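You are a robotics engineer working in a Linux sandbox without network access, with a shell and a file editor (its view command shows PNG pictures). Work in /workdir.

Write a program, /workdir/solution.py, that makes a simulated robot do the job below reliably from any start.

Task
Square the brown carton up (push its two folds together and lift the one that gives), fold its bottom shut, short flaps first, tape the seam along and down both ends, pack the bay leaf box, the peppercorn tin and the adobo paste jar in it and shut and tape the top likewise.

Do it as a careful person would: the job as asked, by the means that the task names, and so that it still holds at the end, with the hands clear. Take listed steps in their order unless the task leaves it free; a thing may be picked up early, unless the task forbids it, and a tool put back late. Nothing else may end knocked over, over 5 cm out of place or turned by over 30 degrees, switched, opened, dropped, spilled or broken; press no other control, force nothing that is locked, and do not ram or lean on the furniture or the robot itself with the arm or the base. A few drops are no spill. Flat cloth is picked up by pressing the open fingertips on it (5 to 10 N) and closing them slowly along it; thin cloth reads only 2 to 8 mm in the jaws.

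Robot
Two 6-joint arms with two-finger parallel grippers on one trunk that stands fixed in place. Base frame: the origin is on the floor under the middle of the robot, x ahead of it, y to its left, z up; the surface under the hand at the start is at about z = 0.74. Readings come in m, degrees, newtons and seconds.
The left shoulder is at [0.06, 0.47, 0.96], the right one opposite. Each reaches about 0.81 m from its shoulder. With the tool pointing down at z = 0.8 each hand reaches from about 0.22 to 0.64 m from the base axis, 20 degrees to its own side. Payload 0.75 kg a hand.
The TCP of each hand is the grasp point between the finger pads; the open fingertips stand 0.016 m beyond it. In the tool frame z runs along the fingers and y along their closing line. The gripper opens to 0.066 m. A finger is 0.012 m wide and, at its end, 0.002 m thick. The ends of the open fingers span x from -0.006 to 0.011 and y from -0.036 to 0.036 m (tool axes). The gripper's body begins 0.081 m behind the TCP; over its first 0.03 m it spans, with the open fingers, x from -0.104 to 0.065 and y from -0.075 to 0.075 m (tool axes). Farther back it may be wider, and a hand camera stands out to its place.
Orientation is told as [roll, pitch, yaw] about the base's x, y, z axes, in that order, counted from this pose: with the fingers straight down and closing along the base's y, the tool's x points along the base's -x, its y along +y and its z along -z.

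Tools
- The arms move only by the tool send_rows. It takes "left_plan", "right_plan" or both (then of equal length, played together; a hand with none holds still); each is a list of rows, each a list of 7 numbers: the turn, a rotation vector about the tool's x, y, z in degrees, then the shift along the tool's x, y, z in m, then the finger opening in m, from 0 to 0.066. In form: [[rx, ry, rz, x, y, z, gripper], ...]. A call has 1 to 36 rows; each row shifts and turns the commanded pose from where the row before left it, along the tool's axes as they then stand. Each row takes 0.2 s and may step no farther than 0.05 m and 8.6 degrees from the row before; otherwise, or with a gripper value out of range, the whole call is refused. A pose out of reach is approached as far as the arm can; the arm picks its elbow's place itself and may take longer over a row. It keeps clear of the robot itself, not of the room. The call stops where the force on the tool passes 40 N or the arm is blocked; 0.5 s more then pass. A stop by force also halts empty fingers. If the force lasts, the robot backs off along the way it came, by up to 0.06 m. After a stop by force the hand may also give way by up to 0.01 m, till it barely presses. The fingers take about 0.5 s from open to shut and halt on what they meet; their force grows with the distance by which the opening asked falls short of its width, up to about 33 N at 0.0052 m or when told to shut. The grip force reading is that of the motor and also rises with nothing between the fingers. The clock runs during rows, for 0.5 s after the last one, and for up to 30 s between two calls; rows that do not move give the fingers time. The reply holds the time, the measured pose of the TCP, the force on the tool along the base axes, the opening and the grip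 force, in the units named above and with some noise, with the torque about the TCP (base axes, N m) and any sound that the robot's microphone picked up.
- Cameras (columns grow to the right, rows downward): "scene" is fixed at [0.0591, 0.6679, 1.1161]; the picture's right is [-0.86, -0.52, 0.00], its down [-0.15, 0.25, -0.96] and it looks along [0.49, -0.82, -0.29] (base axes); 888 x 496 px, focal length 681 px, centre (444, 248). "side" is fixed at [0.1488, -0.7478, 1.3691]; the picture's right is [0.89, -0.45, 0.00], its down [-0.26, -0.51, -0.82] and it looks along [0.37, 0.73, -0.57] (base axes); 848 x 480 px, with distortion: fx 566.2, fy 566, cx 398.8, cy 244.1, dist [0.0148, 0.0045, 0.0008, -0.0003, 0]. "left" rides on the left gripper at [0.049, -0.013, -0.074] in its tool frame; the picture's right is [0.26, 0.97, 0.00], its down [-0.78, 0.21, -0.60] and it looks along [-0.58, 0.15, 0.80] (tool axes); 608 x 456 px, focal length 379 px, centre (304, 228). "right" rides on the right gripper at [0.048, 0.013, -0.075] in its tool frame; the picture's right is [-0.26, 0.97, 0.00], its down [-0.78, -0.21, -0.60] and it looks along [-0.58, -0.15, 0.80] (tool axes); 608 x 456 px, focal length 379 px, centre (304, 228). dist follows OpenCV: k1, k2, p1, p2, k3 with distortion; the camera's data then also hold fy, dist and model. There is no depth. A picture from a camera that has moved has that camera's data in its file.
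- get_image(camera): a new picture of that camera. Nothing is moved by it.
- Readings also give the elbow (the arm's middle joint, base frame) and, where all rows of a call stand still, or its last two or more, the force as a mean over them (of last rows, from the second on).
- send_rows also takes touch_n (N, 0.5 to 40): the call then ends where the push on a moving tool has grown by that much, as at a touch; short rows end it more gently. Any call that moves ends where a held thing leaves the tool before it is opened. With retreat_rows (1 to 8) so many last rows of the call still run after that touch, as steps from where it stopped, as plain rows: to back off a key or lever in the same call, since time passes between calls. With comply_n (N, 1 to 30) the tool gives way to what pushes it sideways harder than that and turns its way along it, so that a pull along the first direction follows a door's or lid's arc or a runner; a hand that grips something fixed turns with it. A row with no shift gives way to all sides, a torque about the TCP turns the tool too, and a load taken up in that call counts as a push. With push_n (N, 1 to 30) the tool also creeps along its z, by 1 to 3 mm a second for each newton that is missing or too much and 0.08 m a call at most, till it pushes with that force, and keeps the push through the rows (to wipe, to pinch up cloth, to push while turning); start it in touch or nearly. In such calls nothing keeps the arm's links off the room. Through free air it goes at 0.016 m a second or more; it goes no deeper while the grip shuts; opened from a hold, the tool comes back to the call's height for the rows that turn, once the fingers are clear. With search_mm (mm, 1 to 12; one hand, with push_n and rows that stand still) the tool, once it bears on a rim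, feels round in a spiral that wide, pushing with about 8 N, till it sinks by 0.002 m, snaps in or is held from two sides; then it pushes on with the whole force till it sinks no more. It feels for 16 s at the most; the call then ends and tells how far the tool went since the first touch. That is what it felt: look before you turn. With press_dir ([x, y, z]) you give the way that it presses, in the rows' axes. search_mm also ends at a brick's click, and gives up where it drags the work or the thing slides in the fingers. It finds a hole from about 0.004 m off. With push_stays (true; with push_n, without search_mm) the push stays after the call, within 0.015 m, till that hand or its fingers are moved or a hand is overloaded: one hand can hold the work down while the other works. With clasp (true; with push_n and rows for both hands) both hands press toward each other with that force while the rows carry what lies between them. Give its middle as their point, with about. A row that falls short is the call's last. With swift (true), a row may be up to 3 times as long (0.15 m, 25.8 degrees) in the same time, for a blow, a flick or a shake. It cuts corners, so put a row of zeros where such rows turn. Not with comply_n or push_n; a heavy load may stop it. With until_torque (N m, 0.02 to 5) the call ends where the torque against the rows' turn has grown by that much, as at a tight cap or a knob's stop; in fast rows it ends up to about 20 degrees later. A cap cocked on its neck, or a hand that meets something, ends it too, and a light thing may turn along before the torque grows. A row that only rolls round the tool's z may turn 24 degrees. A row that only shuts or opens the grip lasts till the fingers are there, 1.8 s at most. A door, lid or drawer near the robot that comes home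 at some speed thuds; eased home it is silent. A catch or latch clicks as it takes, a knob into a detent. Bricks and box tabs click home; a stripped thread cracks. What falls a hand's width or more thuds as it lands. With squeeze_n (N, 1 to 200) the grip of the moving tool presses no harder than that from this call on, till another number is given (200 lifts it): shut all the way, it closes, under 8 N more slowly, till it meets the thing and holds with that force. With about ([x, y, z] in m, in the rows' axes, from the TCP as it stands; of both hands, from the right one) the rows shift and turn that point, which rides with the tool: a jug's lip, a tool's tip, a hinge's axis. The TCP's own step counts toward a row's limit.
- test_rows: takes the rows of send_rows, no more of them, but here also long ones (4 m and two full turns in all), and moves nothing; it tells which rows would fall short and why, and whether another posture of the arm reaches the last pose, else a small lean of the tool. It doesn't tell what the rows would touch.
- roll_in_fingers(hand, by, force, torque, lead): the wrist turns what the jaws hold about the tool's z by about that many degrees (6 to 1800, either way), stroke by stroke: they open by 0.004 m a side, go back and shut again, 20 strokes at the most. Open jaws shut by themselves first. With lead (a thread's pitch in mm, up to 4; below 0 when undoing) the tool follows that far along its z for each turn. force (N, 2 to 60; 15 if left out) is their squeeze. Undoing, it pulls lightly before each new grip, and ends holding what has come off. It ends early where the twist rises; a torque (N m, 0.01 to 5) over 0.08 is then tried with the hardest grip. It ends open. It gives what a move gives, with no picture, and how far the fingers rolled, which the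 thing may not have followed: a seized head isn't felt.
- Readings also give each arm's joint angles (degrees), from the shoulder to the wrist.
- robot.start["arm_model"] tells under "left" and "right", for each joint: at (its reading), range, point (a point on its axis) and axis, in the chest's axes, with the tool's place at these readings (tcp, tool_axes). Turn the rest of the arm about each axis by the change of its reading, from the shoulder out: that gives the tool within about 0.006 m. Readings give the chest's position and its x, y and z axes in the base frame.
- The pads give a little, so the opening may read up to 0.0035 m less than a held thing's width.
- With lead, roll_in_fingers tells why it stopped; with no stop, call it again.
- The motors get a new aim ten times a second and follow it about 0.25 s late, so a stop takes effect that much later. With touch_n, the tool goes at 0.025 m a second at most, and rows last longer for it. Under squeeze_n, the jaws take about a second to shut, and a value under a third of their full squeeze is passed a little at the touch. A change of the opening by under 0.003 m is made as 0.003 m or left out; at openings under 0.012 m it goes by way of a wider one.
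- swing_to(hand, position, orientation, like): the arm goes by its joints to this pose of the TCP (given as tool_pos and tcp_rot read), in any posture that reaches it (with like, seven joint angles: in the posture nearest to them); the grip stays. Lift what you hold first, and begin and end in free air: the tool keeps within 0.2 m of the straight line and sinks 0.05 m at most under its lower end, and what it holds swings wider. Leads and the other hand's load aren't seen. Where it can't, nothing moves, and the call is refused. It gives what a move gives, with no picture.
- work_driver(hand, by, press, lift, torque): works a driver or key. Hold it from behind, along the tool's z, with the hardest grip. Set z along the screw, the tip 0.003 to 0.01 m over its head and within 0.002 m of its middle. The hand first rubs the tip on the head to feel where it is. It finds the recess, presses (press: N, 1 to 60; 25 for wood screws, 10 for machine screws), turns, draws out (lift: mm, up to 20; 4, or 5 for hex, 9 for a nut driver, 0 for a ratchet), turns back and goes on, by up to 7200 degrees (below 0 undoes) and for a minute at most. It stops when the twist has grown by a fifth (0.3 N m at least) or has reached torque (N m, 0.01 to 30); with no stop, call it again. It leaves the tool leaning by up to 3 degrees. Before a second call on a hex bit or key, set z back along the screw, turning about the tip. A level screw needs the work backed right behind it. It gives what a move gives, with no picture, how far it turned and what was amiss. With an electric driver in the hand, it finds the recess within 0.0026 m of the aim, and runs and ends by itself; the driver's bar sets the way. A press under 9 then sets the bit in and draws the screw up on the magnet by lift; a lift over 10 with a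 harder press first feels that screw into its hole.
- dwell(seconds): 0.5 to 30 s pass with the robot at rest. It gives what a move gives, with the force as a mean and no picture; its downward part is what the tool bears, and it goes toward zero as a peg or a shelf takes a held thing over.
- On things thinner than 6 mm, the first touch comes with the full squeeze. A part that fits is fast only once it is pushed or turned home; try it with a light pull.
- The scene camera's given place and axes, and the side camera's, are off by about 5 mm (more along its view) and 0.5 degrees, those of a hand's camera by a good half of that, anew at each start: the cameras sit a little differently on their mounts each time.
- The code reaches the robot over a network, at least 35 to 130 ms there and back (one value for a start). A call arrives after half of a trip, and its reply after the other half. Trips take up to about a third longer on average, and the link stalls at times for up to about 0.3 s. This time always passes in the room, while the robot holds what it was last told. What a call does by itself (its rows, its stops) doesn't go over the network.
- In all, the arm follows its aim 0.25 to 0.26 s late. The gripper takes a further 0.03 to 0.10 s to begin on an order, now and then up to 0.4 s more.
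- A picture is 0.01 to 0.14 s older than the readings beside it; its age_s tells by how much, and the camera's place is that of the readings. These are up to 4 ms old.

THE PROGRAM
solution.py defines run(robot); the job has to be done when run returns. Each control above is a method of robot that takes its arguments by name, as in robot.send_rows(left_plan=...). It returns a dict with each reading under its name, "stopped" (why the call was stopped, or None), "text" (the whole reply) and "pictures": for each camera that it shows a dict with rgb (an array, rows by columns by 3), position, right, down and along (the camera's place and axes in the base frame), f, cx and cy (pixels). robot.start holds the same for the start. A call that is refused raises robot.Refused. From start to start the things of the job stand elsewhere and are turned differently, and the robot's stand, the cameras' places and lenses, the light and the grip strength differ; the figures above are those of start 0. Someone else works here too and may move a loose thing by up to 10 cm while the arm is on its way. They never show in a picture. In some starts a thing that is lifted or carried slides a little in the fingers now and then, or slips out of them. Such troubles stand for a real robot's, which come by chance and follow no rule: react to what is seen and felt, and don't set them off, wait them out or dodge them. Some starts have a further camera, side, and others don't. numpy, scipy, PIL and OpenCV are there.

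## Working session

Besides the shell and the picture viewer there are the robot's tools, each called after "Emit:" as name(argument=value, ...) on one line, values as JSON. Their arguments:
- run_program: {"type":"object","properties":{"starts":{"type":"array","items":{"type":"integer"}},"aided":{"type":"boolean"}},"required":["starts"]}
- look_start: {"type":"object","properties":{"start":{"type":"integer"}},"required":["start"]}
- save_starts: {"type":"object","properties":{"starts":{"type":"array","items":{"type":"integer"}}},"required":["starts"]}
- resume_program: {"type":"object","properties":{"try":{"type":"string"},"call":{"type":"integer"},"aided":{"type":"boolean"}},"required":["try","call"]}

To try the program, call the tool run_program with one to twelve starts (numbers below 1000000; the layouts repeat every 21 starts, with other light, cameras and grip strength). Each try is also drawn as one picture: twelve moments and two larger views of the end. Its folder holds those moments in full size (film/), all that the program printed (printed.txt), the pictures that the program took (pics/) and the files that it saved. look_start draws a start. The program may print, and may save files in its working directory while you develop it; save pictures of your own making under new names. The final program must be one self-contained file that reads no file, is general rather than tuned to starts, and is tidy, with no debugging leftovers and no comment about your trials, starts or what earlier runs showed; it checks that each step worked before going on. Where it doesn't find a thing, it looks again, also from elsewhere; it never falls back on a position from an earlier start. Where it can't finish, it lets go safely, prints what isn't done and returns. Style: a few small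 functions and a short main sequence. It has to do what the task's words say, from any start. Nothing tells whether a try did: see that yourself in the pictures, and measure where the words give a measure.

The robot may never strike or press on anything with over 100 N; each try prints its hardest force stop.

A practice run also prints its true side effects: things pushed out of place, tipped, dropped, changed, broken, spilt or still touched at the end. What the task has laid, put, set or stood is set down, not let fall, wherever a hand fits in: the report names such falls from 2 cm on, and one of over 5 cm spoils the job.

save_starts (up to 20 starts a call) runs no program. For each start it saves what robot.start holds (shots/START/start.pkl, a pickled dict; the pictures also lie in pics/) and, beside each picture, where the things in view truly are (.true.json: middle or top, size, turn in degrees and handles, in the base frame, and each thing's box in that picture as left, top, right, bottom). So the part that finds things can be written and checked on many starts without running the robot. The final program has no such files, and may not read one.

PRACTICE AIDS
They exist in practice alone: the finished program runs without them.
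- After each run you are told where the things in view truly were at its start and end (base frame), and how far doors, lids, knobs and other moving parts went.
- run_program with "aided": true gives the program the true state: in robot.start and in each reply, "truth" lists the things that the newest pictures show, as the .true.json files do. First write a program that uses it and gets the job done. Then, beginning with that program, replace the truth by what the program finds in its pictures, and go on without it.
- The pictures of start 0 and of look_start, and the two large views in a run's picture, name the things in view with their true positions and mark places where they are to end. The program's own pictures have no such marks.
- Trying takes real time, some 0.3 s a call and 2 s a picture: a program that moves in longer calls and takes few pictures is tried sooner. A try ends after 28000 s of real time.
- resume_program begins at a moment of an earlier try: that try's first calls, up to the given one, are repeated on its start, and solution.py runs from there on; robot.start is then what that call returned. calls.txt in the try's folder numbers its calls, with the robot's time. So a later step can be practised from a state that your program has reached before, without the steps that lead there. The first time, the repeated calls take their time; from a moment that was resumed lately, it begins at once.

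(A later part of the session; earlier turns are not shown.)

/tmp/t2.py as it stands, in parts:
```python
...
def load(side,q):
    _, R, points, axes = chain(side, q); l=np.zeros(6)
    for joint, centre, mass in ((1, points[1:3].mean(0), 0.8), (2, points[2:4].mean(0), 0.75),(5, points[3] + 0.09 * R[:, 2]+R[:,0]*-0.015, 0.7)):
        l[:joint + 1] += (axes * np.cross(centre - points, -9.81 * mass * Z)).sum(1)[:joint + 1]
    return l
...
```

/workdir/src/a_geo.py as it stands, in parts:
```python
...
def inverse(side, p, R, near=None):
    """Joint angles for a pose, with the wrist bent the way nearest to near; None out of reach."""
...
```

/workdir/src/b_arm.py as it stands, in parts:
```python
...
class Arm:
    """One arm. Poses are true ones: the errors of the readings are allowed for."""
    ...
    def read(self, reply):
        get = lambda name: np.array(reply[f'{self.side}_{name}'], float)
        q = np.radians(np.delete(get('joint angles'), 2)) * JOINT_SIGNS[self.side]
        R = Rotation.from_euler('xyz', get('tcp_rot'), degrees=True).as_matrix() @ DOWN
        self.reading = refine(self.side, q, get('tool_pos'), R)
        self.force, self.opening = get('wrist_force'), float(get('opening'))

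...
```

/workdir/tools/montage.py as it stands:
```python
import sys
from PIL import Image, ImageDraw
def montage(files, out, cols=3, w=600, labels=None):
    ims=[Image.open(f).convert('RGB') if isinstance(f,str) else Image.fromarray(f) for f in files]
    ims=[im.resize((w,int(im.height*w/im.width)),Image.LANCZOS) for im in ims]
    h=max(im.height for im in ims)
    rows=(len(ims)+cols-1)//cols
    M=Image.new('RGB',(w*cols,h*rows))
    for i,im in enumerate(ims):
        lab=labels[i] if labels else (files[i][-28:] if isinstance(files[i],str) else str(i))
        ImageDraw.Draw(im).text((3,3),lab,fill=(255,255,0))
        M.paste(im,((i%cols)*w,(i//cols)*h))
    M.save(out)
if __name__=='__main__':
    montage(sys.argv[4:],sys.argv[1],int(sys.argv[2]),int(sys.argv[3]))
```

```bash
cd /workdir; cat src/c_see.py src/d_survey.py dev/harness.py
```

```text
# ---------------------------------------------------------------- pictures

def mount(side):
    """Place and axes (right, down, along) of a hand camera in the tool's frame."""
    s = 1 if side == 'left' else -1
    return V(0.0484, -0.0126 * s, -0.0741), frame(V(-0.5775, 0.153 * s, 0.802), V(0.2565 * s, 0.9665, 0))


def camera_pose(side, q, errors):
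    p, R = forward(side, q + errors[:6])
    place, axes = mount(side)
    return p + R @ (place + errors[6:9]), R @ spin(errors[9:]) @ axes


def looking(side, eye, spot, roll):
    """The tool's pose that puts its camera at eye, with spot in the free part of the picture."""
    place, axes = mount(side)
    along = unit(spot - eye)
    camera = frame(along, np.cross(turn(Z, roll) @ X, along)) @ rx(math.radians(-8))
    R = camera @ axes.T
    return eye - R @ place, R


def finger_corners(opening):
    """Corners of the two fingers' hulls in the tool's frame."""
    half = opening / 2
    section = [(x, half + y, z) for z, xs, ys in ((0.016, (-0.002, 0.007), (0, 0.002)),
                                                  (-0.036, (-0.022, 0.033), (0.003, 0.024)),
                                                  (-0.06, (-0.022, 0.033), (0.005, 0.026)))
               for x in xs for y in ys]
    return [np.array(section) * V(1, s, 1) for s in (1, -1)]


def sample(image, pixels, outside=0):
    return map_coordinates(image, [pixels[..., 1], pixels[..., 0]], order=1, cval=outside)


class View:
    """A picture from a hand camera."""

    def __init__(self, arm, picture):
        self.arm = arm
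        self.focal, self.centre = picture['f'], V(picture['cx'], picture['cy']) - 0.5
        place, axes = mount(arm.side)
        R = np.column_stack([picture['right'], picture['down'], picture['along']]) @ axes.T
        self.q = refine(arm.side, arm.reading, picture['position'] - R @ place, R)
        self.rgb = cv2.GaussianBlur(picture['rgb'].astype(np.float32), (0, 0), 0.7)
        self.hidden = np.ones(self.rgb.shape[:2], np.float32)
        self.hidden[3:-3, 3:-3] = 0
        for corners in finger_corners(arm.opening):
            hull = cv2.convexHull(self.pixels(corners, (place, axes)).astype(np.int32))
            cv2.fillConvexPoly(self.hidden, hull, 1)
            cv2.polylines(self.hidden, [hull], True, 1, 34)

    @property
    def pose(self):
        return camera_pose(self.arm.side, self.q, self.arm.errors)

    def pixels(self, points, pose=None):
        place, axes = pose or self.pose
        seen = (points - place) @ axes
        return seen[..., :2] / np.maximum(seen[..., 2:], 0.005) * self.focal + self.centre

    def tint(self, blur=1.0):
        """Log ratios of red to green and of green to blue: colour whatever the brightness."""
        return -np.diff(np.log(cv2.GaussianBlur(self.rgb, (0, 0), blur) + 2), axis=2)

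    def commonest(self, low, high):
        """The commonest tint within a range."""
        tints = self.tint(1.5)[(self.hidden == 0) & (self.rgb.mean(2) > 45)]
        bins = [np.arange(a, b, 0.01) for a, b in zip(low, high)]
        counts = cv2.GaussianBlur(np.histogram2d(*tints.T, bins)[0], (0, 0), 1.5, borderType=cv2.BORDER_CONSTANT)
        return V(*low) + 0.01 * (V(*np.unravel_index(counts.argmax(), counts.shape)) + 0.5)

    def likeness(self, tint, spread):
        """From 0 to 1: how near each pixel comes to a tint."""
        return np.exp(-(((self.tint() - tint) / spread) ** 2).sum(2) / 2).astype(np.float32) * (self.rgb.max(2) > 22)

    def from_above(self, image, height, middle, size, cell):
        """image laid out on a level plane (rows along x, columns along y), zero where it is hidden."""
        steps = np.arange(-size, size + cell / 2, cell)
        grid = np.stack(np.broadcast_arrays(middle[0] + steps[:, None], middle[1] + steps, height), -1)
        return sample(image * (1 - self.hidden), self.pixels(grid)).astype(np.float32), grid


def best_match(plan, grid, shape, yaws):
    """Score, place and yaw at which shape (a function of two coordinates) best matches a plan view."""
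    cell = grid[1, 0, 0] - grid[0, 0, 0]
    steps = np.arange(-round(0.26 / cell), round(0.26 / cell) + 1) * cell
    best = (-np.inf, None, None)
    for yaw in yaws:
        c, s = cosd(yaw), sind(yaw)
        kernel = shape(c * steps[:, None] + s * steps, c * steps - s * steps[:, None]).astype(np.float32)
        scores = cv2.filter2D(plan, -1, kernel, borderType=cv2.BORDER_CONSTANT) / np.abs(kernel).sum()
        at = np.unravel_index(scores.argmax(), scores.shape)
        if scores[at] > best[0]:
            best = (scores[at], grid[at], yaw)
    return best


def find_edges(view, image, pixels, normals, reach, least):
    """Along each normal, the pixel where image drops most, and whether the drop is clear."""
    steps = np.arange(-reach, reach + 0.01, 0.25 if reach < 5 else 0.5)
    line = pixels[:, None] + normals[:, None] * steps[:, None]
    drop = sample(image, line - normals[:, None]) - sample(image, line + normals[:, None])
    drop[sample(view.hidden, line, 1) > 0] = 0
    at = drop.argmax(1)
    return line[np.arange(len(line)), at], (drop.max(1) > least) & (at > 0) & (at < len(steps) - 1)


# ---------------------------------------------------------------- the flat carton, and calibration on it

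LONG, WIDE, HIGH, FLAP, BOARD = 0.22, 0.15, 0.101, 0.076, 0.0035
CARD_SPREAD = V(0.05, 0.07)


def flat_outline():
    """Points on the flat carton's upper edges, and the outward direction at each.

    The frame stands on the table under the middle of the front wall, x toward the right fold.
    """
    edges = [((-0.11, 0.046), (-0.11, -0.046)), ((0.26, -0.046), (0.26, 0.046))]
    for left, right, end in ((-0.107, 0.037, 0.123), (0.043, 0.257, 0.127)):
        corners = [(right, 0.052), (right, end), (left, end), (left, 0.052)]
        for a, b in zip(corners, corners[1:]):
            edges += [(a, b), ((b[0], -b[1]), (a[0], -a[1]))]
    points, outward = [], []
    for a, b in np.array(edges):
        n = int(np.linalg.norm(b - a) / 0.006)
        for t in (np.arange(n) + 0.5) / n:
            x, y = a + (b - a) * t
            points.append((x, y, min(0.0125, 0.0081 + 0.035 * (x + 0.11))))
            outward.append(unit(np.cross(np.r_[b - a, 0], Z)))
    return np.array(points), np.array(outward)


def spot_flat(view):
    """Rough place and yaw of the flat carton in a picture, or None."""
    card = view.likeness(view.commonest((0.17, 0.3), (0.5, 0.62)), CARD_SPREAD)
    plan, grid = view.from_above(2 * card - 1, TABLE + 0.01, V(0.45, -0.15), 0.5, 0.005)
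    inside = lambda u, v, rim: (np.abs(u) < 0.185 + rim) & (np.abs(v) < 0.125 + rim)
    score, middle, yaw = best_match(plan, grid, lambda u, v: 2 * inside(u, v, 0) - 1 * inside(u, v, 0.03),
                                    np.arange(-180, 0, 3))
    return (V(*middle[:2], TABLE) - 0.075 * turn(Z, yaw) @ X, yaw) if score > 0.25 else None


def locate_camera(view):
    """The camera's pose in the flat carton's frame and the covariance of that, or None."""
    rough = spot_flat(view)
    if rough is None:
        return None
    B, (place, axes) = turn(Z, rough[1]), view.pose
    pose = lambda x: (B.T @ (place - rough[0]) + x[:3], spin(x[3:]) @ B.T @ axes)
    points, outward = flat_outline()
    slot = (np.abs(points[:, 0] - 0.04) < 0.004) & (np.abs(outward[:, 0]) > 0.5)
    warmth, x = view.rgb[..., 0] - view.rgb[..., 2], np.zeros(6)
    for reach in (28, 15, 8, 4, 2.5, 2.5):
        pixels = view.pixels(points, pose(x))
        along = view.pixels(points + 0.001 * np.cross(Z, outward), pose(x)) - pixels
        normals = along[:, ::-1] * V(-1, 1) / np.linalg.norm(along, axis=1)[:, None]
        found, clear = find_edges(view, warmth, pixels, normals, reach, 8)
        clear &= ~slot | (reach < 10)
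        miss = lambda x: ((view.pixels(points[clear], pose(x)) - found[clear]) * normals[clear]).sum(1)
        fit = least_squares(lambda x: np.r_[miss(x), x[:3] / 0.02, x[3:] / 0.06], x,
                            loss='cauchy', f_scale=max(0.5, reach / 6))
        x = fit.x
    return (*pose(x), np.linalg.inv(fit.jac.T @ fit.jac)) if (np.abs(miss(x)) < 0.8).sum() > 70 else None


ERROR_SIZES = np.r_[np.radians([1.5, 0.5, 0.5, 3, 2, 3]), [0.003] * 3, np.radians([0.3] * 3)]


def adjust(sightings, origin, yaw):
    """Errors of both arms and the carton's pose that explain all sightings, and each one's misfit."""
    weights = [np.linalg.cholesky(np.linalg.inv(0.5 * spread + np.diag([4e-4] * 3 + [1.2e-3] * 3) ** 2)).T
               for _, (_, _, spread) in sightings]

    def unpack(x):
        errors = {'left': x[:12] * ERROR_SIZES, 'right': x[12:24] * ERROR_SIZES}
        return errors, origin + V(x[24], x[25], 0) * 0.05, yaw + 10 * x[26]

    def misfits(x):
        errors, place, heading = unpack(x)
        B = rz(math.radians(heading))
        for (view, (eye, axes, _)), weight in zip(sightings, weights):
            p, R = camera_pose(view.arm.side, view.q, errors[view.arm.side])
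            yield weight @ np.r_[B.T @ (p - place) - eye, rotvec(B.T @ R @ axes.T)]

    x = least_squares(lambda x: np.concatenate([*misfits(x), x]), np.zeros(27), loss='soft_l1', f_scale=2).x
    return *unpack(x), np.array([np.linalg.norm(m) for m in misfits(x)])


PARKED = {'left': V(0.33, 0.42, 1.08), 'right': V(0.33, -0.56, 1.08)}
CALIBRATION_VIEWS = {
    'right': [((0.40, -0.06, 1.05), 160), ((0.24, -0.19, 1.07), 40), ((0.26, -0.03, 1.05), -70),
              ((0.30, -0.54, 1.03), -40), ((0.34, -0.52, 1.02), -140)],
    'left': [((0.22, 0.06, 1.08), 50), ((0.45, 0.07, 1.02), 60), ((0.27, 0.02, 1.04), -70),
             ((0.36, -0.07, 1.05), 180), ((0.48, 0.22, 1.03), -100)]}
EASY_WRIST = V(0, 0, 1.5, 0, 1.5, 0)


def park(arm):
    return arm.swing(PARKED[arm.side], DOWN, OPEN, EASY_WRIST)


def view_from(rig, arm, eye, spot, roll=0):
    rig.move(**{arm.side: arm.swing(*looking(arm.side, V(*eye), spot, roll), OPEN, EASY_WRIST)})
    return rig.look(arm)


def calibrate(rig):
    """Finds the flat carton, and from several views of it the errors of both arms."""
    rig.move(left=park(rig.left))
    for spot in (V(0.42, -0.24, TABLE), V(0.42, -0.05, TABLE), V(0.42, -0.42, TABLE)):
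        rough = spot_flat(view_from(rig, rig.right, (0.3, spot[1], 1.17), spot, 90))
        if rough:
            break
    else:
        raise Trouble('the flat carton was not found')
    middle = rough[0] + 0.07 * turn(Z, rough[1]) @ X
    sightings = []
    for arm in (rig.right, rig.left):
        for eye, roll in CALIBRATION_VIEWS[arm.side]:
            view = view_from(rig, arm, eye, middle, roll)
            sightings.append((view, locate_camera(view)))
        rig.move(**{arm.side: park(arm)})
    errors, origin, yaw, misfits = adjust([s for s in sightings if s[1]], *rough)
    for arm in (rig.left, rig.right):
        arm.errors = errors[arm.side]
    return origin, yaw, misfits


import os, pickle, time, traceback
np.set_printoptions(precision=4, suppress=True, linewidth=170)
START = int(os.getcwd().split('start')[-1].split('_')[0])
DRY = False
LOG = open('log.txt', 'w')
def say(*a):
    print(*a, file=LOG, flush=True)
class Spy:
    def __init__(s, robot, first=0):
        s.robot = robot; s.start = robot.start; s.Refused = robot.Refused; s.n = first; s.log = []; s.truth = {}; s.rig = None; s.rep = robot.start; s.note('start', {}, robot.start)
    def note(s, name, kw, rep):
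        for t in rep.get('truth', []): s.truth[t['name'].replace('brown carton ', '')] = dict(t, call=s.n)
        if 'left_tool_pos' in rep: s.rep = rep
        arms = {a.side: pickle.loads(pickle.dumps(a.__dict__)) for a in (s.rig.left, s.rig.right)} if s.rig else None
        s.log.append(dict(call=s.n, name=name, kw={k: v for k, v in kw.items() if 'plan' not in k}, arms=arms,
                          rep={k: ({c: {a: b for a, b in p.items() if a != 'rgb'} for c, p in v.items()} if k == 'pictures' else v) for k, v in rep.items()}))
        if name not in ('start', 'get_image'):
            for line in rep['text'].split('\n'):
                if line.strip() and not line.startswith(('t:', 'left_', 'right_', 'chest', 'left joints', 'right joints', 'truth', 'stops so far')): say('    call', s.n, line[:230])
    def __getattr__(s, name):
        def call(**kw):
            rep = getattr(s.robot, name)(**kw); s.n += 1; s.note(name, kw, rep); return rep
        return call
def pics(*cams):
    for c in cams:
        if c != 'side' or 'side' in SIDE: SPY.get_image(camera=c)
    say('    pics', SPY.n, cams)
def show(tag='', gun=False):
    T = SPY.truth; g = lambda n: T.get(n, {}).get('now'); c = T.get('brown carton', {}); r = SPY.rig
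    f = lambda v: '/'.join('-' if x is None else f'{x:.0f}' for x in v)
    out = [f"[{SPY.n}] {tag} t={SPY.rep['t']:.0f}"] + [f"{a.side[0]}:e{f((a.at[0] - a.goal[0]) * 1000)} F{f(a.force)} o{a.opening * 1000:.0f}" + (f' J{f(np.degrees(a.reading - a.target))}' if np.abs(a.reading - a.target).max() > 0.1 else '') for a in (r.left, r.right)]
    out += ['w', g('left wall'), 'b', f([g(n + ' bottom flap') for n in ('left', 'right', 'front', 'back')]), 't', f([g(n + ' top flap') for n in ('left', 'right', 'front', 'back')]), f(V(*c.get('centre', (0, 0, 0))) * 1000), f([c.get('yaw'), c.get('tilt')])]
    if gun and 'red tape gun' in T:
        t = T['red tape gun']; p, R = r.right.at
        a, b = R.T @ (V(*t['centre']) - p), R.T @ (V(*t['handles'][0]) - p) if 'handles' in t else V(0, 0, 0)
        out += ['| gun', t['centre'], t['yaw'], t['tilt'], 'in hand', f(a * 1000), f(b * 1000), 'old' if t['call'] != SPY.n else '', 'M', SPY.rep['right_moment']]
    say(*out)
def checkpoint(name, **state):
    r = SPY.rig
    r.move(left=[r.left.pose]) if SPY.log[-1]['name'] == 'get_image' else None
    pickle.dump(dict(call=SPY.n, arms={a.side: a.__dict__ for a in (r.left, r.right)}, truth=SPY.truth, side=SIDE, state=state), open(f'ck_{name}.pkl', 'wb'))
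    say('CHECKPOINT', name, SPY.n)
def run(robot):
    global SPY, SIDE
    ck = pickle.load(open(f'/workdir/runs/{RESUME[0]}/ck_{RESUME[1]}.pkl', 'rb')) if RESUME else None
    SPY = Spy(robot, ck['call'] if ck else 0); rig = SPY.rig = Rig(SPY); SIDE = ck['side'] if ck else list(robot.start['pictures'])
    if ck:
        SPY.truth = {**ck['truth'], **SPY.truth}
        for a in (rig.left, rig.right): a.__dict__.update(ck['arms'][a.side])
    try: main(rig, rig.left, rig.right, **(ck['state'] if ck else {}))
    except Exception: say(traceback.format_exc()); print(traceback.format_exc()[-300:])
    finally: pickle.dump(SPY.log, open('log.pkl', 'wb'))
RESUME = None
def carton():
    T = SPY.truth; c = T['brown carton']; B = turn(Z, c['yaw']); return V(*c['centre'][:2], TABLE), B
def box_truth():
    """Centre of the box from its walls."""
    T = SPY.truth; new = [n for n in ('brown carton', 'back wall', 'left wall', 'right wall') if T[n]['call'] == SPY.n]
    c = lambda n: V(*T[n]['centre']); say('   ', new, *[c(n) for n in ('brown carton', 'back wall', 'left wall', 'right wall')])
    return (c('left wall') + c('right wall')) / 2, unit(c('right wall') - c('left wall'))
```

```bash
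cd /workdir; cat dev/e5.py dev/e6.py dev/e7.py; cat tools/dry.py; cat mk.sh lg last
```

```text
RESUME = ('008_start10', 'cal')
def main(rig, L, R, o, yaw):
    pics('side'); B = turn(Z, yaw); u, v = B[:, 0], B[:, 1]; W = lambda a, b, z: o + B @ V(a, b, z)
    def l(a, z, f=NONE, t=25):
        RL = frame(u * sind(t) - Z * cosd(t), -u); return (W(a, 0, z) - RL @ V(0.007, 0, 0.016), RL, 0, f)
    def r(th, f=NONE, out=0, up=0):
        t = np.interp(th, (30, 75), (25, 16)); deep = np.interp(th, (12, 45), (-0.0035, 0.004))
        a, z = 0.112 + 0.15 * cosd(th) + out, 0.005 + 0.15 * sind(th) + up
        RR = frame(-u * sind(t) - Z * cosd(t), -v); s = np.sign(RR[:, 1] @ u)
        return (W(a, 0, z) - RR @ V(0.0025, s * 0.033, 0.016 - deep), RR, OPEN, f)
    wall = lambda: SPY.truth['left wall']['now']
    rig.move(left=L.swing(*l(-0.13, 0.07)[:3], EASY_WRIST), right=R.swing(*r(0, NONE, .01, .09)[:3], EASY_WRIST))
    rig.move(left=L.line(l(-0.128, 0.012), step=0.02), right=R.line(r(0, NONE, .012, .02), step=0.02)); rig.settle(L, R)
    rig.move(left=L.line(l(-0.128, -.001, -Z), step=0.005), right=R.line(r(0, NONE, .012, .0), step=0.005)); show('down')
    o = o - u * 0.008
    rig.move(right=R.line(r(0, NONE, 0, .0), step=0.005))
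    rig.move(left=L.line(l(-0.12, -.001, 18 * u - Z)), right=R.line(r(0, -18 * u, 0, .0))); show('in')
    for th in (8, 16, 30, 45, 60, 75, 84):
        F = np.interp(th, (10, 20, 45, 90), (18, 12, 6, 4)); d = unit(u * (0.22 + 0.15 * cosd(th)) + Z * 0.15 * sind(th))
        rig.move(left=L.line(l(-0.12, -.001, F * (d @ u) * u - Z, np.interp(th, (30, 75), (25, 38)))), right=R.line(r(th, -F * d, 0, np.interp(th, (15, 60), (0, -0.003))), step=0.008)); show(f'arc {th}')
        if wall() < th - 12: return
    rad = lambda th, N=None: -(N or np.interp(th, (95, 125), (14, 4))) * (u * cosd(th) + Z * sind(th)) + 1.5 * (Z * cosd(th) - u * sind(th))
    rig.move(right=R.line(r(84, rad(84), 0, -0.006))); show('press'); pics('side', 'scene')
    rig.move(left=L.line(l(-0.14, 0.005, NONE, 38), l(-0.22, 0.06, NONE, 38), l(-0.3, 0.12, NONE, 38))); show('left gone')
    checkpoint('press', o=o, yaw=yaw)
    for top in (100, 115, 130):
        rig.move(right=R.line(*[r(th, rad(th), 0, -0.006) for th in np.linspace(top - 12, top, 4)], step=0.012)); show(f'to {top}')
    for th in (120, 110, 100, 90):
        rig.move(right=R.line(r(th, rad(th, 4), 0, -0.006), step=0.008)); show(f'back {th}')
    rig.move(right=R.line(r(90, NONE, 0.004, 0.005), r(90, NONE, 0.02, 0.05), step=0.008)); show('free'); SPY.dwell(seconds=20); show('later')
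    pics('side', 'scene'); checkpoint('sq', o=o, yaw=yaw)
RESUME = ('016_start10', 'press')
def main(rig, L, R, o, yaw):
    B = turn(Z, yaw); u, v = B[:, 0], B[:, 1]; W = lambda a, b, z: o + B @ V(a, b, z)
    def r(th, f=NONE, out=0, up=0):
        t = 16; deep = 0.004
        a, z = 0.112 + 0.15 * cosd(th) + out, 0.005 + 0.15 * sind(th) + up
        RR = frame(-u * sind(t) - Z * cosd(t), -v); s = np.sign(RR[:, 1] @ u)
        return (W(a, 0, z) - RR @ V(0.0025, s * 0.033, 0.016 - deep), RR, OPEN, f)
    f = lambda th: -np.interp(th, (85, 95, 105, 120), (10, 7, 4, 2.5)) * Z - u * np.interp(th, (85, 105), (2, 0))
    for top in (96, 108, 120, 132, 144, 150):
        rig.move(right=R.line(*[r(th, f(th), 0, -0.004) for th in np.linspace(max(top - 12, 85) if top < 150 else 145, top, 4)], step=0.012)); show(f'to {top}')
    pics('side')
    for th in (135, 120, 110, 100, 95, 90):
        rig.move(right=R.line(r(th, NONE, 0, 0.002), step=0.008)); show(f'back {th}')
    rig.move(right=R.line(r(90, NONE, 0.004, 0.01), r(90, NONE, 0.02, 0.05), step=0.008)); show('free'); SPY.dwell(seconds=20); show('later')
    pics('side', 'scene'); checkpoint('sq', o=o, yaw=yaw)
RESUME = ('017_start10', 'sq')
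HALF = V(0.1135, 0.0507, 0.0785)
def quarter(rig, c0, B0, c1, B1):
    L, R = rig.left, rig.right
    m = unit((B0.T + B1.T) @ Z)
    def hand(s, c, B, gap=0, force=0):
        if s < 0: Rt = pointing(-80, 55); return c - B[:, 0] * (HALF[0] + gap) - Rt @ V(-0.002, 0, 0.016), Rt, 0, force * B[:, 0]
        Rt = frame(-s * X * cosd(30) - m * sind(30), -m)
        return c + B @ (s * (HALF[0] + gap) * X - Rt @ V(-0.002, 0, 0.016)), B @ Rt, OPEN, -s * force * B[:, 0]
    up = lambda k, h: (k[0] + Z * h, *k[1:])
    rig.move(left=L.swing(*up(hand(-1, c0, B0, 0.04), 0.12)[:3], EASY_WRIST), right=R.swing(*up(hand(1, c0, B0, 0.04), 0.12)[:3], EASY_WRIST))
    rig.move(left=L.line(hand(-1, c0, B0, 0.02)), right=R.line(hand(1, c0, B0, 0.02))); rig.settle(L, R); show('beside')
    rig.move(left=L.line(hand(-1, c0, B0), hand(-1, c0, B0, 0, 6), step=0.007), right=R.line(hand(1, c0, B0), hand(1, c0, B0, 0, 6), step=0.007)); show('clasp')
    w = rotvec(B1 @ B0.T); hi0, hi1 = V(*c0[:2], TABLE + 0.165), V(*c1[:2], TABLE + 0.165)
    path = [(c0 + (hi0 - c0) * t, B0) for t in np.linspace(0, 1, 6)[1:]] + [(hi0 + (hi1 - hi0) * t, spin(w * t) @ B0) for t in np.linspace(0, 1, 19)[1:]]
    rig.move(left=[hand(-1, c, B, 0, 6) for c, B in path], right=[hand(1, c, B, 0, 6) for c, B in path]); pics('side'); show('turned')
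    path = [(hi1 + (c1 - hi1) * t, B1) for t in np.linspace(0, 1, 7)[1:]]
    rig.move(left=[hand(-1, c, B, 0, 6) for c, B in path], right=[hand(1, c, B, 0, 6) for c, B in path]); show('down')
    rig.move(left=L.line(hand(-1, c1, B1), hand(-1, c1, B1, 0.025), step=0.008), right=R.line(hand(1, c1, B1), hand(1, c1, B1, 0.025), step=0.008)); pics('side'); show('free')
def main(rig, L, R, o, yaw):
    pics('side'); c0, u = box_truth(); B0 = frame(Z, u)
    S = turn(Z, -110); c1 = V(0.42, -0.16, TABLE + 0.126)
    quarter(rig, c0, B0, c1, S @ turn(X, -90))
    c, u = (c1, S[:, 0]) if DRY else box_truth(); S = frame(Z, u); rim = V(*c[:2], TABLE + 0.178); W = lambda a, b, z: rim + S @ V(a, b, z)
    checkpoint('inv', rim=rim, S=S)
    def short(s, an, r=0.055, t=55):
        Rt = frame(-s * X * sind(t) - Z * cosd(t), -Z) if s > 0 else S.T @ pointing(-85, 55)
        tip = V(s * (0.11 - r * sind(an) + 0.0035 * cosd(an)), 0, -0.0037 + r * cosd(an) + 0.0035 * sind(an))
        return W(*tip) - S @ Rt @ V(0.002, 0, 0.016), S @ Rt, OPEN if s > 0 else 0, NONE
    rig.move(left=L.line(short(-1, -25)), right=R.line(short(1, -25)))
    for top in (45, 90):
        rig.move(left=L.line(*[short(-1, a) for a in range(-10, top + 1, 5)]), right=R.line(*[short(1, a) for a in range(-10, top + 1, 5)])); show(f'short {top}')
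        rig.move(left=L.line(*[short(-1, a) for a in range(top, -11, -5)]), right=R.line(*[short(1, a) for a in range(top, -11, -5)])); show('back')
    pics('side', 'scene'); box_truth()
    checkpoint('short', rim=rim, S=S)
# kinematic dry run of solution.py with a fake robot: catches errors and unreachable poses
import sys,os,pickle,json,glob,types
import numpy as np
start=int(sys.argv[1]); os.makedirs(f'/tmp/dry_start{start}',exist_ok=True); os.chdir(f'/tmp/dry_start{start}')
G={}; exec(compile(open('/workdir/solution.py').read(),'solution.py','exec'),G); globals().update({k:v for k,v in G.items() if k[0]!='_'})
T={}
for f in glob.glob(f'/workdir/shots/{start%21}/pics/*.true.json'):
    for t in json.load(open(f))['things']: T[t['name']]=t
try: T.update(json.load(open(f'/workdir/layouts/{start%21}.json')))
except Exception: pass
i=T['brown carton inside']; c=V(*i['top'][:2],TABLE)+turn(Z,i['yaw'])@V(0,0.0447,0)
T.setdefault('brown carton',dict(name='brown carton',centre=list(c),yaw=i['yaw']))
g=c+turn(Z,i['yaw'])@V(.26,0,0)-Y*.14; T.setdefault('red tape gun',dict(name='red tape gun',centre=[g[0],g[1],.769],yaw=0,tilt=0,handles=[[g[0]-.093,g[1]-.02,.769]]))
T['brown carton left wall']['now']=50
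class Fake:
    Refused=Exception
    def __init__(s): s.start=pickle.load(open(f'/workdir/shots/{start%21}/start.pkl','rb')); s.start['truth']=[] if RESUME else list(T.values()); s.t=0
    def rep(s):
        r=dict(s.start,stopped=None,text='',t=s.t,pictures={})
        for a in (G['SPY'].rig.left,G['SPY'].rig.right):
            p,R=forward(a.side,a.target); h=a.side
            r[h+'_tool_pos']=p; r[h+'_tcp_rot']=Rotation.from_matrix(R@DOWN).as_euler('xyz',degrees=True); r[h+'_joint angles']=np.insert(np.degrees(a.target*JOINT_SIGNS[h]),2,0); r[h+'_opening']=a.grip
        return r
    def send_rows(s,**kw): s.t+=0.5+0.2*len(kw.get('left_plan') or kw['right_plan']); return s.rep()
    def dwell(s,seconds): return s.rep()
    def get_image(s,camera): return dict(pictures={camera:s.start['pictures'][camera]},text='',stopped=None)
def cal(rig):
    rig.move(left=park(rig.left)); view_from(rig, rig.right, (0.3, -.24, 1.17), V(.42,-.24,TABLE), 90)
    for arm in (rig.right, rig.left):
        for eye, roll in CALIBRATION_VIEWS[arm.side]: view_from(rig, arm, eye, c+0.07*turn(Z,i['yaw'])@X, roll)
        rig.move(**{arm.side: park(arm)})
    return c,i['yaw'],np.zeros(1)
G['calibrate']=cal
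G['DRY']=True
if len(sys.argv)>2:
    old=Rig.move
    def move(rig,left=None,right=None,**o):
        for a,path in ((rig.left,left),(rig.right,right)):
            if not path: continue
            q=a.target+a.errors[:6]; Q=[q]; W=[]
            for k in path:
                q1=inverse(a.side,k[0],k[1],q)
                if q1 is None: print('   unreachable',a.side,k[0],'span',np.linalg.norm(k[0]-k[1][:,2]*HAND-SHOULDER[a.side]).round(3)); break
                q=q1; Q.append(q); W.append(k[0]-k[1][:,2]*HAND)
            Q=np.degrees(Q); W=np.array(W).reshape(-1,3)
            if len(W): print(G['SPY'].n,sys._getframe(1).f_lineno,a.side[0],'span %.3f'%np.linalg.norm(W-SHOULDER[a.side],axis=1).max(),'wx %.2f wz %.2f'%(W[:,0].min(),W[:,2].min()),' '.join(f'{x:.0f}>{y:.0f}' for x,y in zip(Q[0,2:],Q[-1,2:])),'min|j5| %.0f'%np.abs(Q[:,4]).min(),'jump %.0f'%np.abs(np.diff(Q,axis=0)).max())
        return old(rig,left,right,**o)
    Rig.move=move
G['run'](Fake()); print(start,open('log.txt').read().strip().split('\n')[-1][:150], G['SPY'].rep['t'])
#!/bin/sh
cd /workdir; cat src/[a-x]_*.py dev/harness.py dev/$1.py > solution.py; python3 -c "import ast;ast.parse(open('solution.py').read())"
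#!/bin/sh
cd /workdir; d=$(ls -d runs/*${1:-start}* | tail -1); echo $d; sed -e 's/ o0//g' $d/log.txt | cut -c1-${2:-190}
#!/bin/sh
# last N cols width : montage of the last N pictures of the newest run
cd /workdir; python3 tools/montage.py view/a.png ${2:-2} ${3:-600} $(ls $(ls -d runs/*${4:-start}* | tail -1)/pics/*.png | tail -$1)
```

```bash
cd /workdir; python3 - <<'E'
import json,glob
T={}
for f in glob.glob('shots/10/pics/*.true.json'):
    for t in json.load(open(f))['things']: T[t['name']]=t
for k,t in T.items(): print({a:b for a,b in t.items() if a not in('box',)})
E
cat dev/e8.py; ls runs | tail -15
```

```text
{'name': 'brown carton', 'centre': [0.423, -0.038, 0.742], 'size': [0.22, 0.101, 0.004], 'yaw': -91.0, 'tilt': 0, 'foot_top_z': [0.74, 0.743]}
{'name': 'bay leaf box', 'centre': [0.579, 0.196, 0.762], 'size': [0.09, 0.05, 0.036], 'yaw': -166.0, 'tilt': 0, 'foot_top_z': [0.744, 0.78]}
{'name': 'brown carton inside', 'top': [0.379, -0.037, 0.818], 'size': [0.208, 0.138], 'yaw': -91.0}
{'name': 'peppercorn tin', 'centre': [0.565, 0.275, 0.764], 'size': [0.053, 0.053, 0.041], 'yaw': -170.0, 'tilt': 0, 'foot_top_z': [0.744, 0.785]}
{'name': 'adobo paste jar', 'centre': [0.55, 0.353, 0.764], 'size': [0.053, 0.053, 0.041], 'yaw': -170.0, 'tilt': 0, 'foot_top_z': [0.744, 0.785]}
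{'name': 'pink tray', 'centre': [0.565, 0.275, 0.747], 'size': [0.17, 0.26, 0.014], 'yaw': -170.0, 'tilt': 0, 'foot_top_z': [0.74, 0.754]}
{'name': 'brown carton left bottom flap', 'centre': [0.339, -0.001, 0.748], 'handles': [[0.309, -0.025, 0.749]], 'moves': 'turns', 'axis': [-0.02, -1.0, 0.03], 'pivot': [0.377, -0.002, 0.748], 'now': 0.0, 'shut_open': [90.0, 0.0]}
{'name': 'brown carton front bottom flap', 'centre': [0.335, -0.036, 0.742], 'handles': [[0.305, 0.0, 0.742]], 'moves': 'turns', 'axis': [0.02, 1.0, 0.0], 'pivot': [0.373, -0.037, 0.742], 'now': 0.0, 'shut_open': [90.0, 0.0]}
{'name': 'brown carton left wall', 'centre': [0.424, -0.003, 0.748], 'moves': 'turns', 'axis': [-1.0, 0.02, 0.0], 'pivot': [0.423, -0.078, 0.749], 'now': 2.0, 'shut_open': [90.0, 0.0]}
{'name': 'brown carton back bottom flap', 'centre': [0.332, -0.186, 0.751], 'handles': [[0.302, -0.221, 0.751]], 'moves': 'turns', 'axis': [-0.02, -1.0, 0.0], 'pivot': [0.37, -0.187, 0.751], 'now': 0.0, 'shut_open': [90.0, 0.0]}
{'name': 'brown carton right bottom flap', 'centre': [0.335, -0.221, 0.744], 'handles': [[0.306, -0.197, 0.744]], 'moves': 'turns', 'axis': [0.02, 1.0, -0.03], 'pivot': [0.374, -0.222, 0.744], 'now': -0.0, 'shut_open': [90.0, 0.0]}
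{'name': 'brown carton back wall', 'centre': [0.421, -0.188, 0.751], 'moves': 'turns', 'axis': [-1.0, 0.02, 0.0], 'pivot': [0.419, -0.298, 0.749], 'now': 178.0, 'shut_open': [90.0, 0.0]}
{'name': 'brown carton left top flap', 'centre': [0.509, -0.004, 0.748], 'handles': [[0.539, -0.005, 0.748]], 'moves': 'turns', 'axis': [0.02, 1.0, -0.03], 'pivot': [0.471, -0.004, 0.748], 'now': 0.0, 'shut_open': [90.0, 0.0]}
{'name': 'brown carton right wall', 'centre': [0.42, -0.223, 0.744], 'moves': 'turns', 'axis': [-1.0, 0.02, 0.0], 'pivot': [0.422, -0.148, 0.743], 'now': 2.0, 'shut_open': [90.0, 0.0]}
{'name': 'brown carton front top flap', 'centre': [0.512, -0.039, 0.742], 'handles': [[0.542, -0.04, 0.742]], 'moves': 'turns', 'axis': [-0.02, -1.0, 0.0], 'pivot': [0.474, -0.039, 0.742], 'now': 0.0, 'shut_open': [90.0, 0.0]}
{'name': 'brown carton back top flap', 'centre': [0.51, -0.189, 0.751], 'handles': [[0.539, -0.19, 0.751]], 'moves': 'turns', 'axis': [0.02, 1.0, 0.0], 'pivot': [0.472, -0.189, 0.751], 'now': 0.0, 'shut_open': [90.0, 0.0]}
RESUME = ('017_start10', 'sq')
HALF = V(0.1135, 0.0507, 0.0785)
def quarter(rig, c0, B0, c1, B1):
    L, R = rig.left, rig.right
    m = unit((B0.T + B1.T) @ Z)
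    def hand(s, c, B, gap=0, force=0):
        if s < 0: Rt = pointing(-80, 55); return c - B[:, 0] * (HALF[0] + gap) - Rt @ V(-0.002, 0, 0.016), Rt, 0, force * B[:, 0]
        Rt = frame(-s * X * cosd(30) - m * sind(30), -m)
        return c + B @ (s * (HALF[0] + gap) * X - Rt @ V(-0.002, 0, 0.016)), B @ Rt, OPEN, -s * force * B[:, 0]
    up = lambda k, h: (k[0] + Z * h, *k[1:])
    rig.move(left=L.swing(*up(hand(-1, c0, B0, 0.04), 0.12)[:3], EASY_WRIST), right=R.swing(*up(hand(1, c0, B0, 0.04), 0.12)[:3], EASY_WRIST))
    rig.move(left=L.line(hand(-1, c0, B0, 0.02)), right=R.line(hand(1, c0, B0, 0.02))); rig.settle(L, R); show('beside')
    rig.move(left=L.line(hand(-1, c0, B0), hand(-1, c0, B0, 0, 6), step=0.007), right=R.line(hand(1, c0, B0), hand(1, c0, B0, 0, 6), step=0.007)); show('clasp')
    w = rotvec(B1 @ B0.T); hi0, hi1 = V(*c0[:2], TABLE + 0.165), V(*c1[:2], TABLE + 0.165)
    path = [(c0 + (hi0 - c0) * t, B0) for t in np.linspace(0, 1, 6)[1:]] + [(hi0 + (hi1 - hi0) * t, spin(w * t) @ B0) for t in np.linspace(0, 1, 19)[1:]]
    pics('side', 'scene')
    for i in range(0, 12, 2):
        rig.move(left=[hand(-1, c, B, 0, 6) for c, B in path[i:i + 2]], right=[hand(1, c, B, 0, 6) for c, B in path[i:i + 2]]); show('turn')
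        if i == 2: pics('side', 'scene')
    raise Trouble
    path = [(hi1 + (c1 - hi1) * t, B1) for t in np.linspace(0, 1, 7)[1:]]
    rig.move(left=[hand(-1, c, B, 0, 6) for c, B in path], right=[hand(1, c, B, 0, 6) for c, B in path]); show('down')
    rig.move(left=L.line(hand(-1, c1, B1), hand(-1, c1, B1, 0.025), step=0.008), right=R.line(hand(1, c1, B1), hand(1, c1, B1, 0.025), step=0.008)); pics('side'); show('free')
def main(rig, L, R, o, yaw):
    pics('side'); c0, u = box_truth(); B0 = frame(Z, u)
    S = turn(Z, -110); c1 = V(0.42, -0.16, TABLE + 0.126)
    quarter(rig, c0, B0, c1, S @ turn(X, -90))
    c, u = (c1, S[:, 0]) if DRY else box_truth(); S = frame(Z, u); rim = V(*c[:2], TABLE + 0.178); W = lambda a, b, z: rim + S @ V(a, b, z)
    checkpoint('inv', rim=rim, S=S)
    def short(s, an, r=0.055, t=55):
        Rt = frame(-s * X * sind(t) - Z * cosd(t), -Z) if s > 0 else S.T @ pointing(-85, 55)
        tip = V(s * (0.11 - r * sind(an) + 0.0035 * cosd(an)), 0, -0.0037 + r * cosd(an) + 0.0035 * sind(an))
        return W(*tip) - S @ Rt @ V(0.002, 0, 0.016), S @ Rt, OPEN if s > 0 else 0, NONE
    rig.move(left=L.line(short(-1, -25)), right=R.line(short(1, -25)))
    for top in (45, 90):
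        rig.move(left=L.line(*[short(-1, a) for a in range(-10, top + 1, 5)]), right=R.line(*[short(1, a) for a in range(-10, top + 1, 5)])); show(f'short {top}')
        rig.move(left=L.line(*[short(-1, a) for a in range(top, -11, -5)]), right=R.line(*[short(1, a) for a in range(top, -11, -5)])); show('back')
    pics('side', 'scene'); box_truth()
    checkpoint('short', rim=rim, S=S)
008_start52
008_start6
008_start8
009_start10
010_start10
011_start10
012_start10
013_start10
014_start10
015_start10
016_start10
017_start10
018_start10
019_start10
020_start10
```

View /workdir/start0/pics/000_side.png

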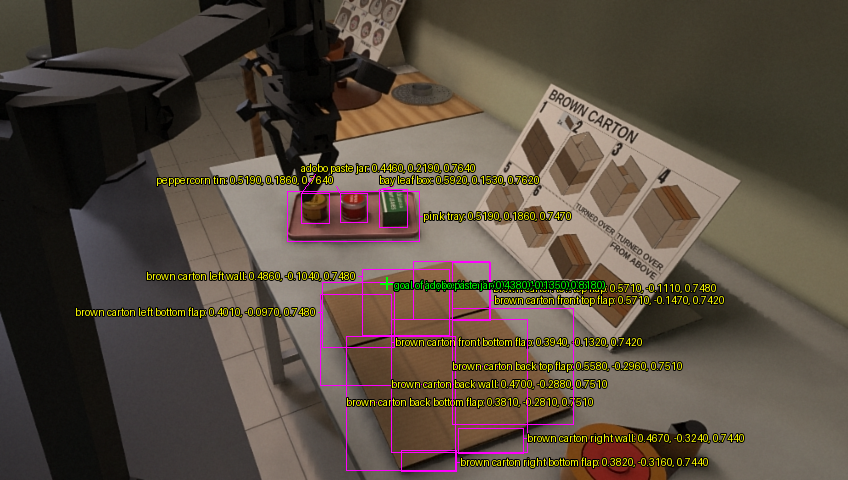

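```bash
cd /workdir; ./lg 020; cat tools/lib.py; python3 - <<'E'
import pickle,numpy as np
np.set_printoptions(precision=1,suppress=True,linewidth=170)
exec(open('src/a_geo.py').read()); exec(open('src/b_arm.py').read())
log=pickle.load(open('runs/020_start10/log.pkl','rb'))
print(log[1]['rep'].keys())
for e in log:
    if e['name']=='send_rows':
        for s in ('left','right'):
            a=Arm.__new__(Arm); a.__dict__.update(e['arms'][s]); a.read(e['rep'])
            qa=inverse(s,*a.aim,a.target)
            print(e['call'],s[0],np.degrees(a.target),'r-t',np.degrees(a.reading-a.target),'r-aim',np.degrees(a.reading-qa),'way',a.way) if s=='left' else None
E
```

```text
runs/020_start10
    pics 66 ('side',)
    ['brown carton', 'back wall', 'left wall', 'right wall'] [ 0.432 -0.024  0.742] [ 0.432 -0.033  0.895] [0.433 0.083 0.819] [ 0.432 -0.14   0.818]
[71] beside t=137 l:e-0/0/-0 F7/-5/-8 r:e1/0/-1 F-1/-0/0 o66 w 86.6 b -0/-0/0/0 t -0/-0/0/0 432/-24/742 -90/0
[72] clasp t=138 l:e-2/-1/6 F-1/7/-0 r:e-0/-1/-3 F-7/-7/5 o66 w 85.3 b -0/-0/0/0 t -0/-0/0/0 438/-25/742 -87/0
    pics 74 ('side', 'scene')
[75] turn t=140 l:e-2/-2/11 F0/4/-6 r:e-2/-2/-2 F8/-1/-9 o66 w 85.3 b -0/-0/0/0 t -0/-0/0/0 438/-25/743 -87/0
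[76] turn t=141 l:e-7/-8/11 F2/0/-6 r:e-9/6/-2 F6/2/-7 o66 w 78.1 b -0/-0/0/0 t -0/-0/0/0 426/-3/742 -97/0
    pics 78 ('side', 'scene')
[79] turn t=142 l:e-11/-11/12 F-4/4/-1 r:e-8/7/-1 F7/4/-7 o66 w 79.4 b -0/-0/0/0 t -0/-0/0/0 426/-3/742 -97/0
[80] turn t=143 l:e-12/-12/11 F-7/5/2 r:e-7/7/1 F9/5/-6 o66 w 79.4 b -0/-0/0/0 t -0/-0/0/0 426/-3/742 -97/0
[81] turn t=144 l:e-14/-12/10 F-7/6/2 r:e-7/7/1 F8/3/-6 o66 w 79.4 b -0/-0/0/0 t -0/-0/0/0 426/-3/742 -97/0
[82] turn t=145 l:e-15/-12/10 F-7/5/2 r:e-7/6/0 F9/4/-8 o66 w 79.4 b -0/-0/0/0 t -0/-0/0/0 426/-3/742 -97/0
Traceback (most recent call last):
  File "solution.py", line 563, in run
    try: main(rig, rig.left, rig.right, **(ck['state'] if ck else {}))
         ~~~~^^^^^^^^^^^^^^^^^^^^^^^^^^^^^^^^^^^^^^^^^^^^^^^^^^^^^^^^^
  File "solution.py", line 600, in main
    quarter(rig, c0, B0, c1, S @ turn(X, -90))
    ~~~~~~~^^^^^^^^^^^^^^^^^^^^^^^^^^^^^^^^^^^
  File "solution.py", line 593, in quarter
    raise Trouble
<run_path>.Trouble

import sys, pickle, json, glob, time
sys.path.insert(0,'/workdir/tools')
for _f in sorted(glob.glob('/workdir/src/[a-x]_*.py')): exec(compile(open(_f).read(),_f,'exec'))
np.set_printoptions(precision=4, suppress=True, linewidth=170)
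from montage import montage
def layout(s):
    T={}
    for f in glob.glob(f'/workdir/shots/{s}/pics/*.true.json'):
        for t in json.load(open(f))['things']: T[t['name'].replace('brown carton ','')]=t
    i=T['inside']; B=turn(Z,i['yaw']); c=V(*i['top'][:2],TABLE)+B@V(0,0.0447,0)
    return T,c,i['yaw']
def rectify(view,o,ea,eb,ra,rb,res,grid=0.01,gamma=0.7):
    a=np.arange(ra[0],ra[1],res); b=np.arange(rb[1],rb[0],-res); A,B=np.meshgrid(a,b)
    u=view.pixels(o+A[...,None]*ea+B[...,None]*eb).astype(np.float32)
    im=cv2.remap(view.rgb,u[...,0],u[...,1],cv2.INTER_CUBIC); im=(255*(np.clip(im,0,255)/255.)**gamma).astype(np.uint8)
    if grid:
        ov=im.copy()
        for k in range(int(np.ceil(ra[0]/grid)),int(ra[1]/grid)+1):
            x=int(round((k*grid-ra[0])/res)); cv2.line(ov,(x,0),(x,len(b)),(0,255,255) if k%5==0 else (0,90,255),1)
        for k in range(int(np.ceil(rb[0]/grid)),int(rb[1]/grid)+1):
            y=int(round((rb[1]-k*grid)/res)); cv2.line(ov,(0,y),(len(a),y),(0,255,255) if k%5==0 else (0,90,255),1)
        im=cv2.addWeighted(im,0.7,ov,0.3,0)
        for k in range(int(np.ceil(ra[0]/grid/5)),int(ra[1]/grid/5)+1): cv2.putText(im,str(int(round(k*5000*grid))),(int((k*5*grid-ra[0])/res),12),0,0.45,(255,255,0))
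        for k in range(int(np.ceil(rb[0]/grid/5)),int(rb[1]/grid/5)+1): cv2.putText(im,str(int(round(k*5000*grid))),(0,int((rb[1]-k*5*grid)/res)),0,0.45,(255,255,0))
    return im
def loadpic(f):
    p=json.load(open(f.replace('.png','.json'))); p={k:np.array(v) if isinstance(v,list) else v for k,v in p.items()}; p['rgb']=cv2.imread(f)[...,::-1].copy(); return p
class FakeArm:
    def __init__(s,side,pic,errors,opening=OPEN,near=None):
        s.side=side; s.errors=errors; s.opening=opening; place,axes=mount(side)
        R=np.column_stack([pic['right'],pic['down'],pic['along']])@axes.T; U,_,W=np.linalg.svd(R); R=U@W
        s.reading=near if near is not None else inverse(side,pic['position']-R@place,R)
dict_keys(['stopped', 'text', 'taken', 'truth', 'pictures'])
67 l [-27.9  15.8 109.3 -71.6  41.5 105.9] r-t [ 0.1  0.8 -0.6 -0.1  0.2 -0.1] r-aim [0.2 2.2 0.1 0.3 0.4 0.1] way [-1. -1. -1. -1. -1. -1.]
68 l [-30.6  33.  110.1 -93.8  38.  132.8] r-t [ 0.   0.8 -0.4  0.1 -0.2  0.1] r-aim [ 0.1  0.9  0.2  0.5  0.  -0.2] way [-1.  1. -1. -1. -1.  1.]
69 l [-30.6  33.  110.1 -93.8  38.  132.8] r-t [-0.1  0.9 -0.6 -0.  -0.3  0.1] r-aim [ 0.   1.8 -0.2  0.1 -0.1  0.4] way [-1.  1. -1. -1. -1.  1.]
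70 l [-30.6  33.  110.1 -93.8  38.  132.8] r-t [-0.1  0.7 -0.5  0.2  0.1 -0.5] r-aim [-0.   2.6 -0.6 -0.1  0.1  0.3] way [-1.  1. -1. -1. -1.  1.]
71 l [-30.6  33.  110.1 -93.8  38.  132.8] r-t [ 0.1  0.  -0.1  0.7  0.  -0.9] r-aim [-0.   2.6 -0.6  0.1  0.1  0.1] way [-1.  1. -1. -1. -1.  1.]
72 l [-33.1  34.1 107.6 -94.3  36.3 131. ] r-t [-0.2 -1.1  0.4  0.7 -0.2 -1.4] r-aim [ 1.3  1.6  0.2  0.3 -0.2  0.1] way [-1.  1. -1. -1. -1. -1.]
75 l [-33.1  29.2 107.6 -88.   36.  123. ] r-t [-0.3 -1.5  0.3  0.7  0.1 -0.8] r-aim [ 1.2  2.6  0.4 -0.7 -0.1  1.1] way [-1.  -1.  -0.9  1.  -1.  -1. ]
76 l [-33.1  24.6 106.9 -81.3  36.3 114.5] r-t [-1.1 -1.3 -0.3  1.5  0.3 -1.8] r-aim [ 0.4  2.5  0.2  0.  -0.1  0.3] way [-1.  -1.  -1.   1.  -0.3 -1. ]
79 l [-33.9  23.  105.  -77.2  36.2 108.7] r-t [-1.5 -1.2 -0.3  1.   0.6 -1.6] r-aim [ 0.1  1.5  0.3 -0.4  0.2  0.5] way [-1.   0.3 -1.   1.  -0.6 -1. ]
80 l [-35.4  24.2 102.3 -75.9  35.3 105.8] r-t [-1.7 -1.1 -0.4  1.2  0.5 -1.7] r-aim [-0.   1.1  0.1 -0.2  0.3  0.3] way [-1.  1. -1.  1. -1. -1.]
81 l [-36.9  25.6  99.3 -74.4  34.5 102.9] r-t [-1.8 -1.2 -0.2  1.5  0.3 -1.8] r-aim [-0.1  0.9  0.3  0.1  0.1  0.1] way [-1.  1. -1.  1. -1. -1.]
82 l [-38.2  27.3  96.1 -72.7  33.7  99.9] r-t [-1.9 -1.1 -0.3  1.7  0.6 -2. ] r-aim [-0.   1.   0.2  0.4  0.4 -0.1] way [-1.  1. -1.  1. -1. -1.]
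```

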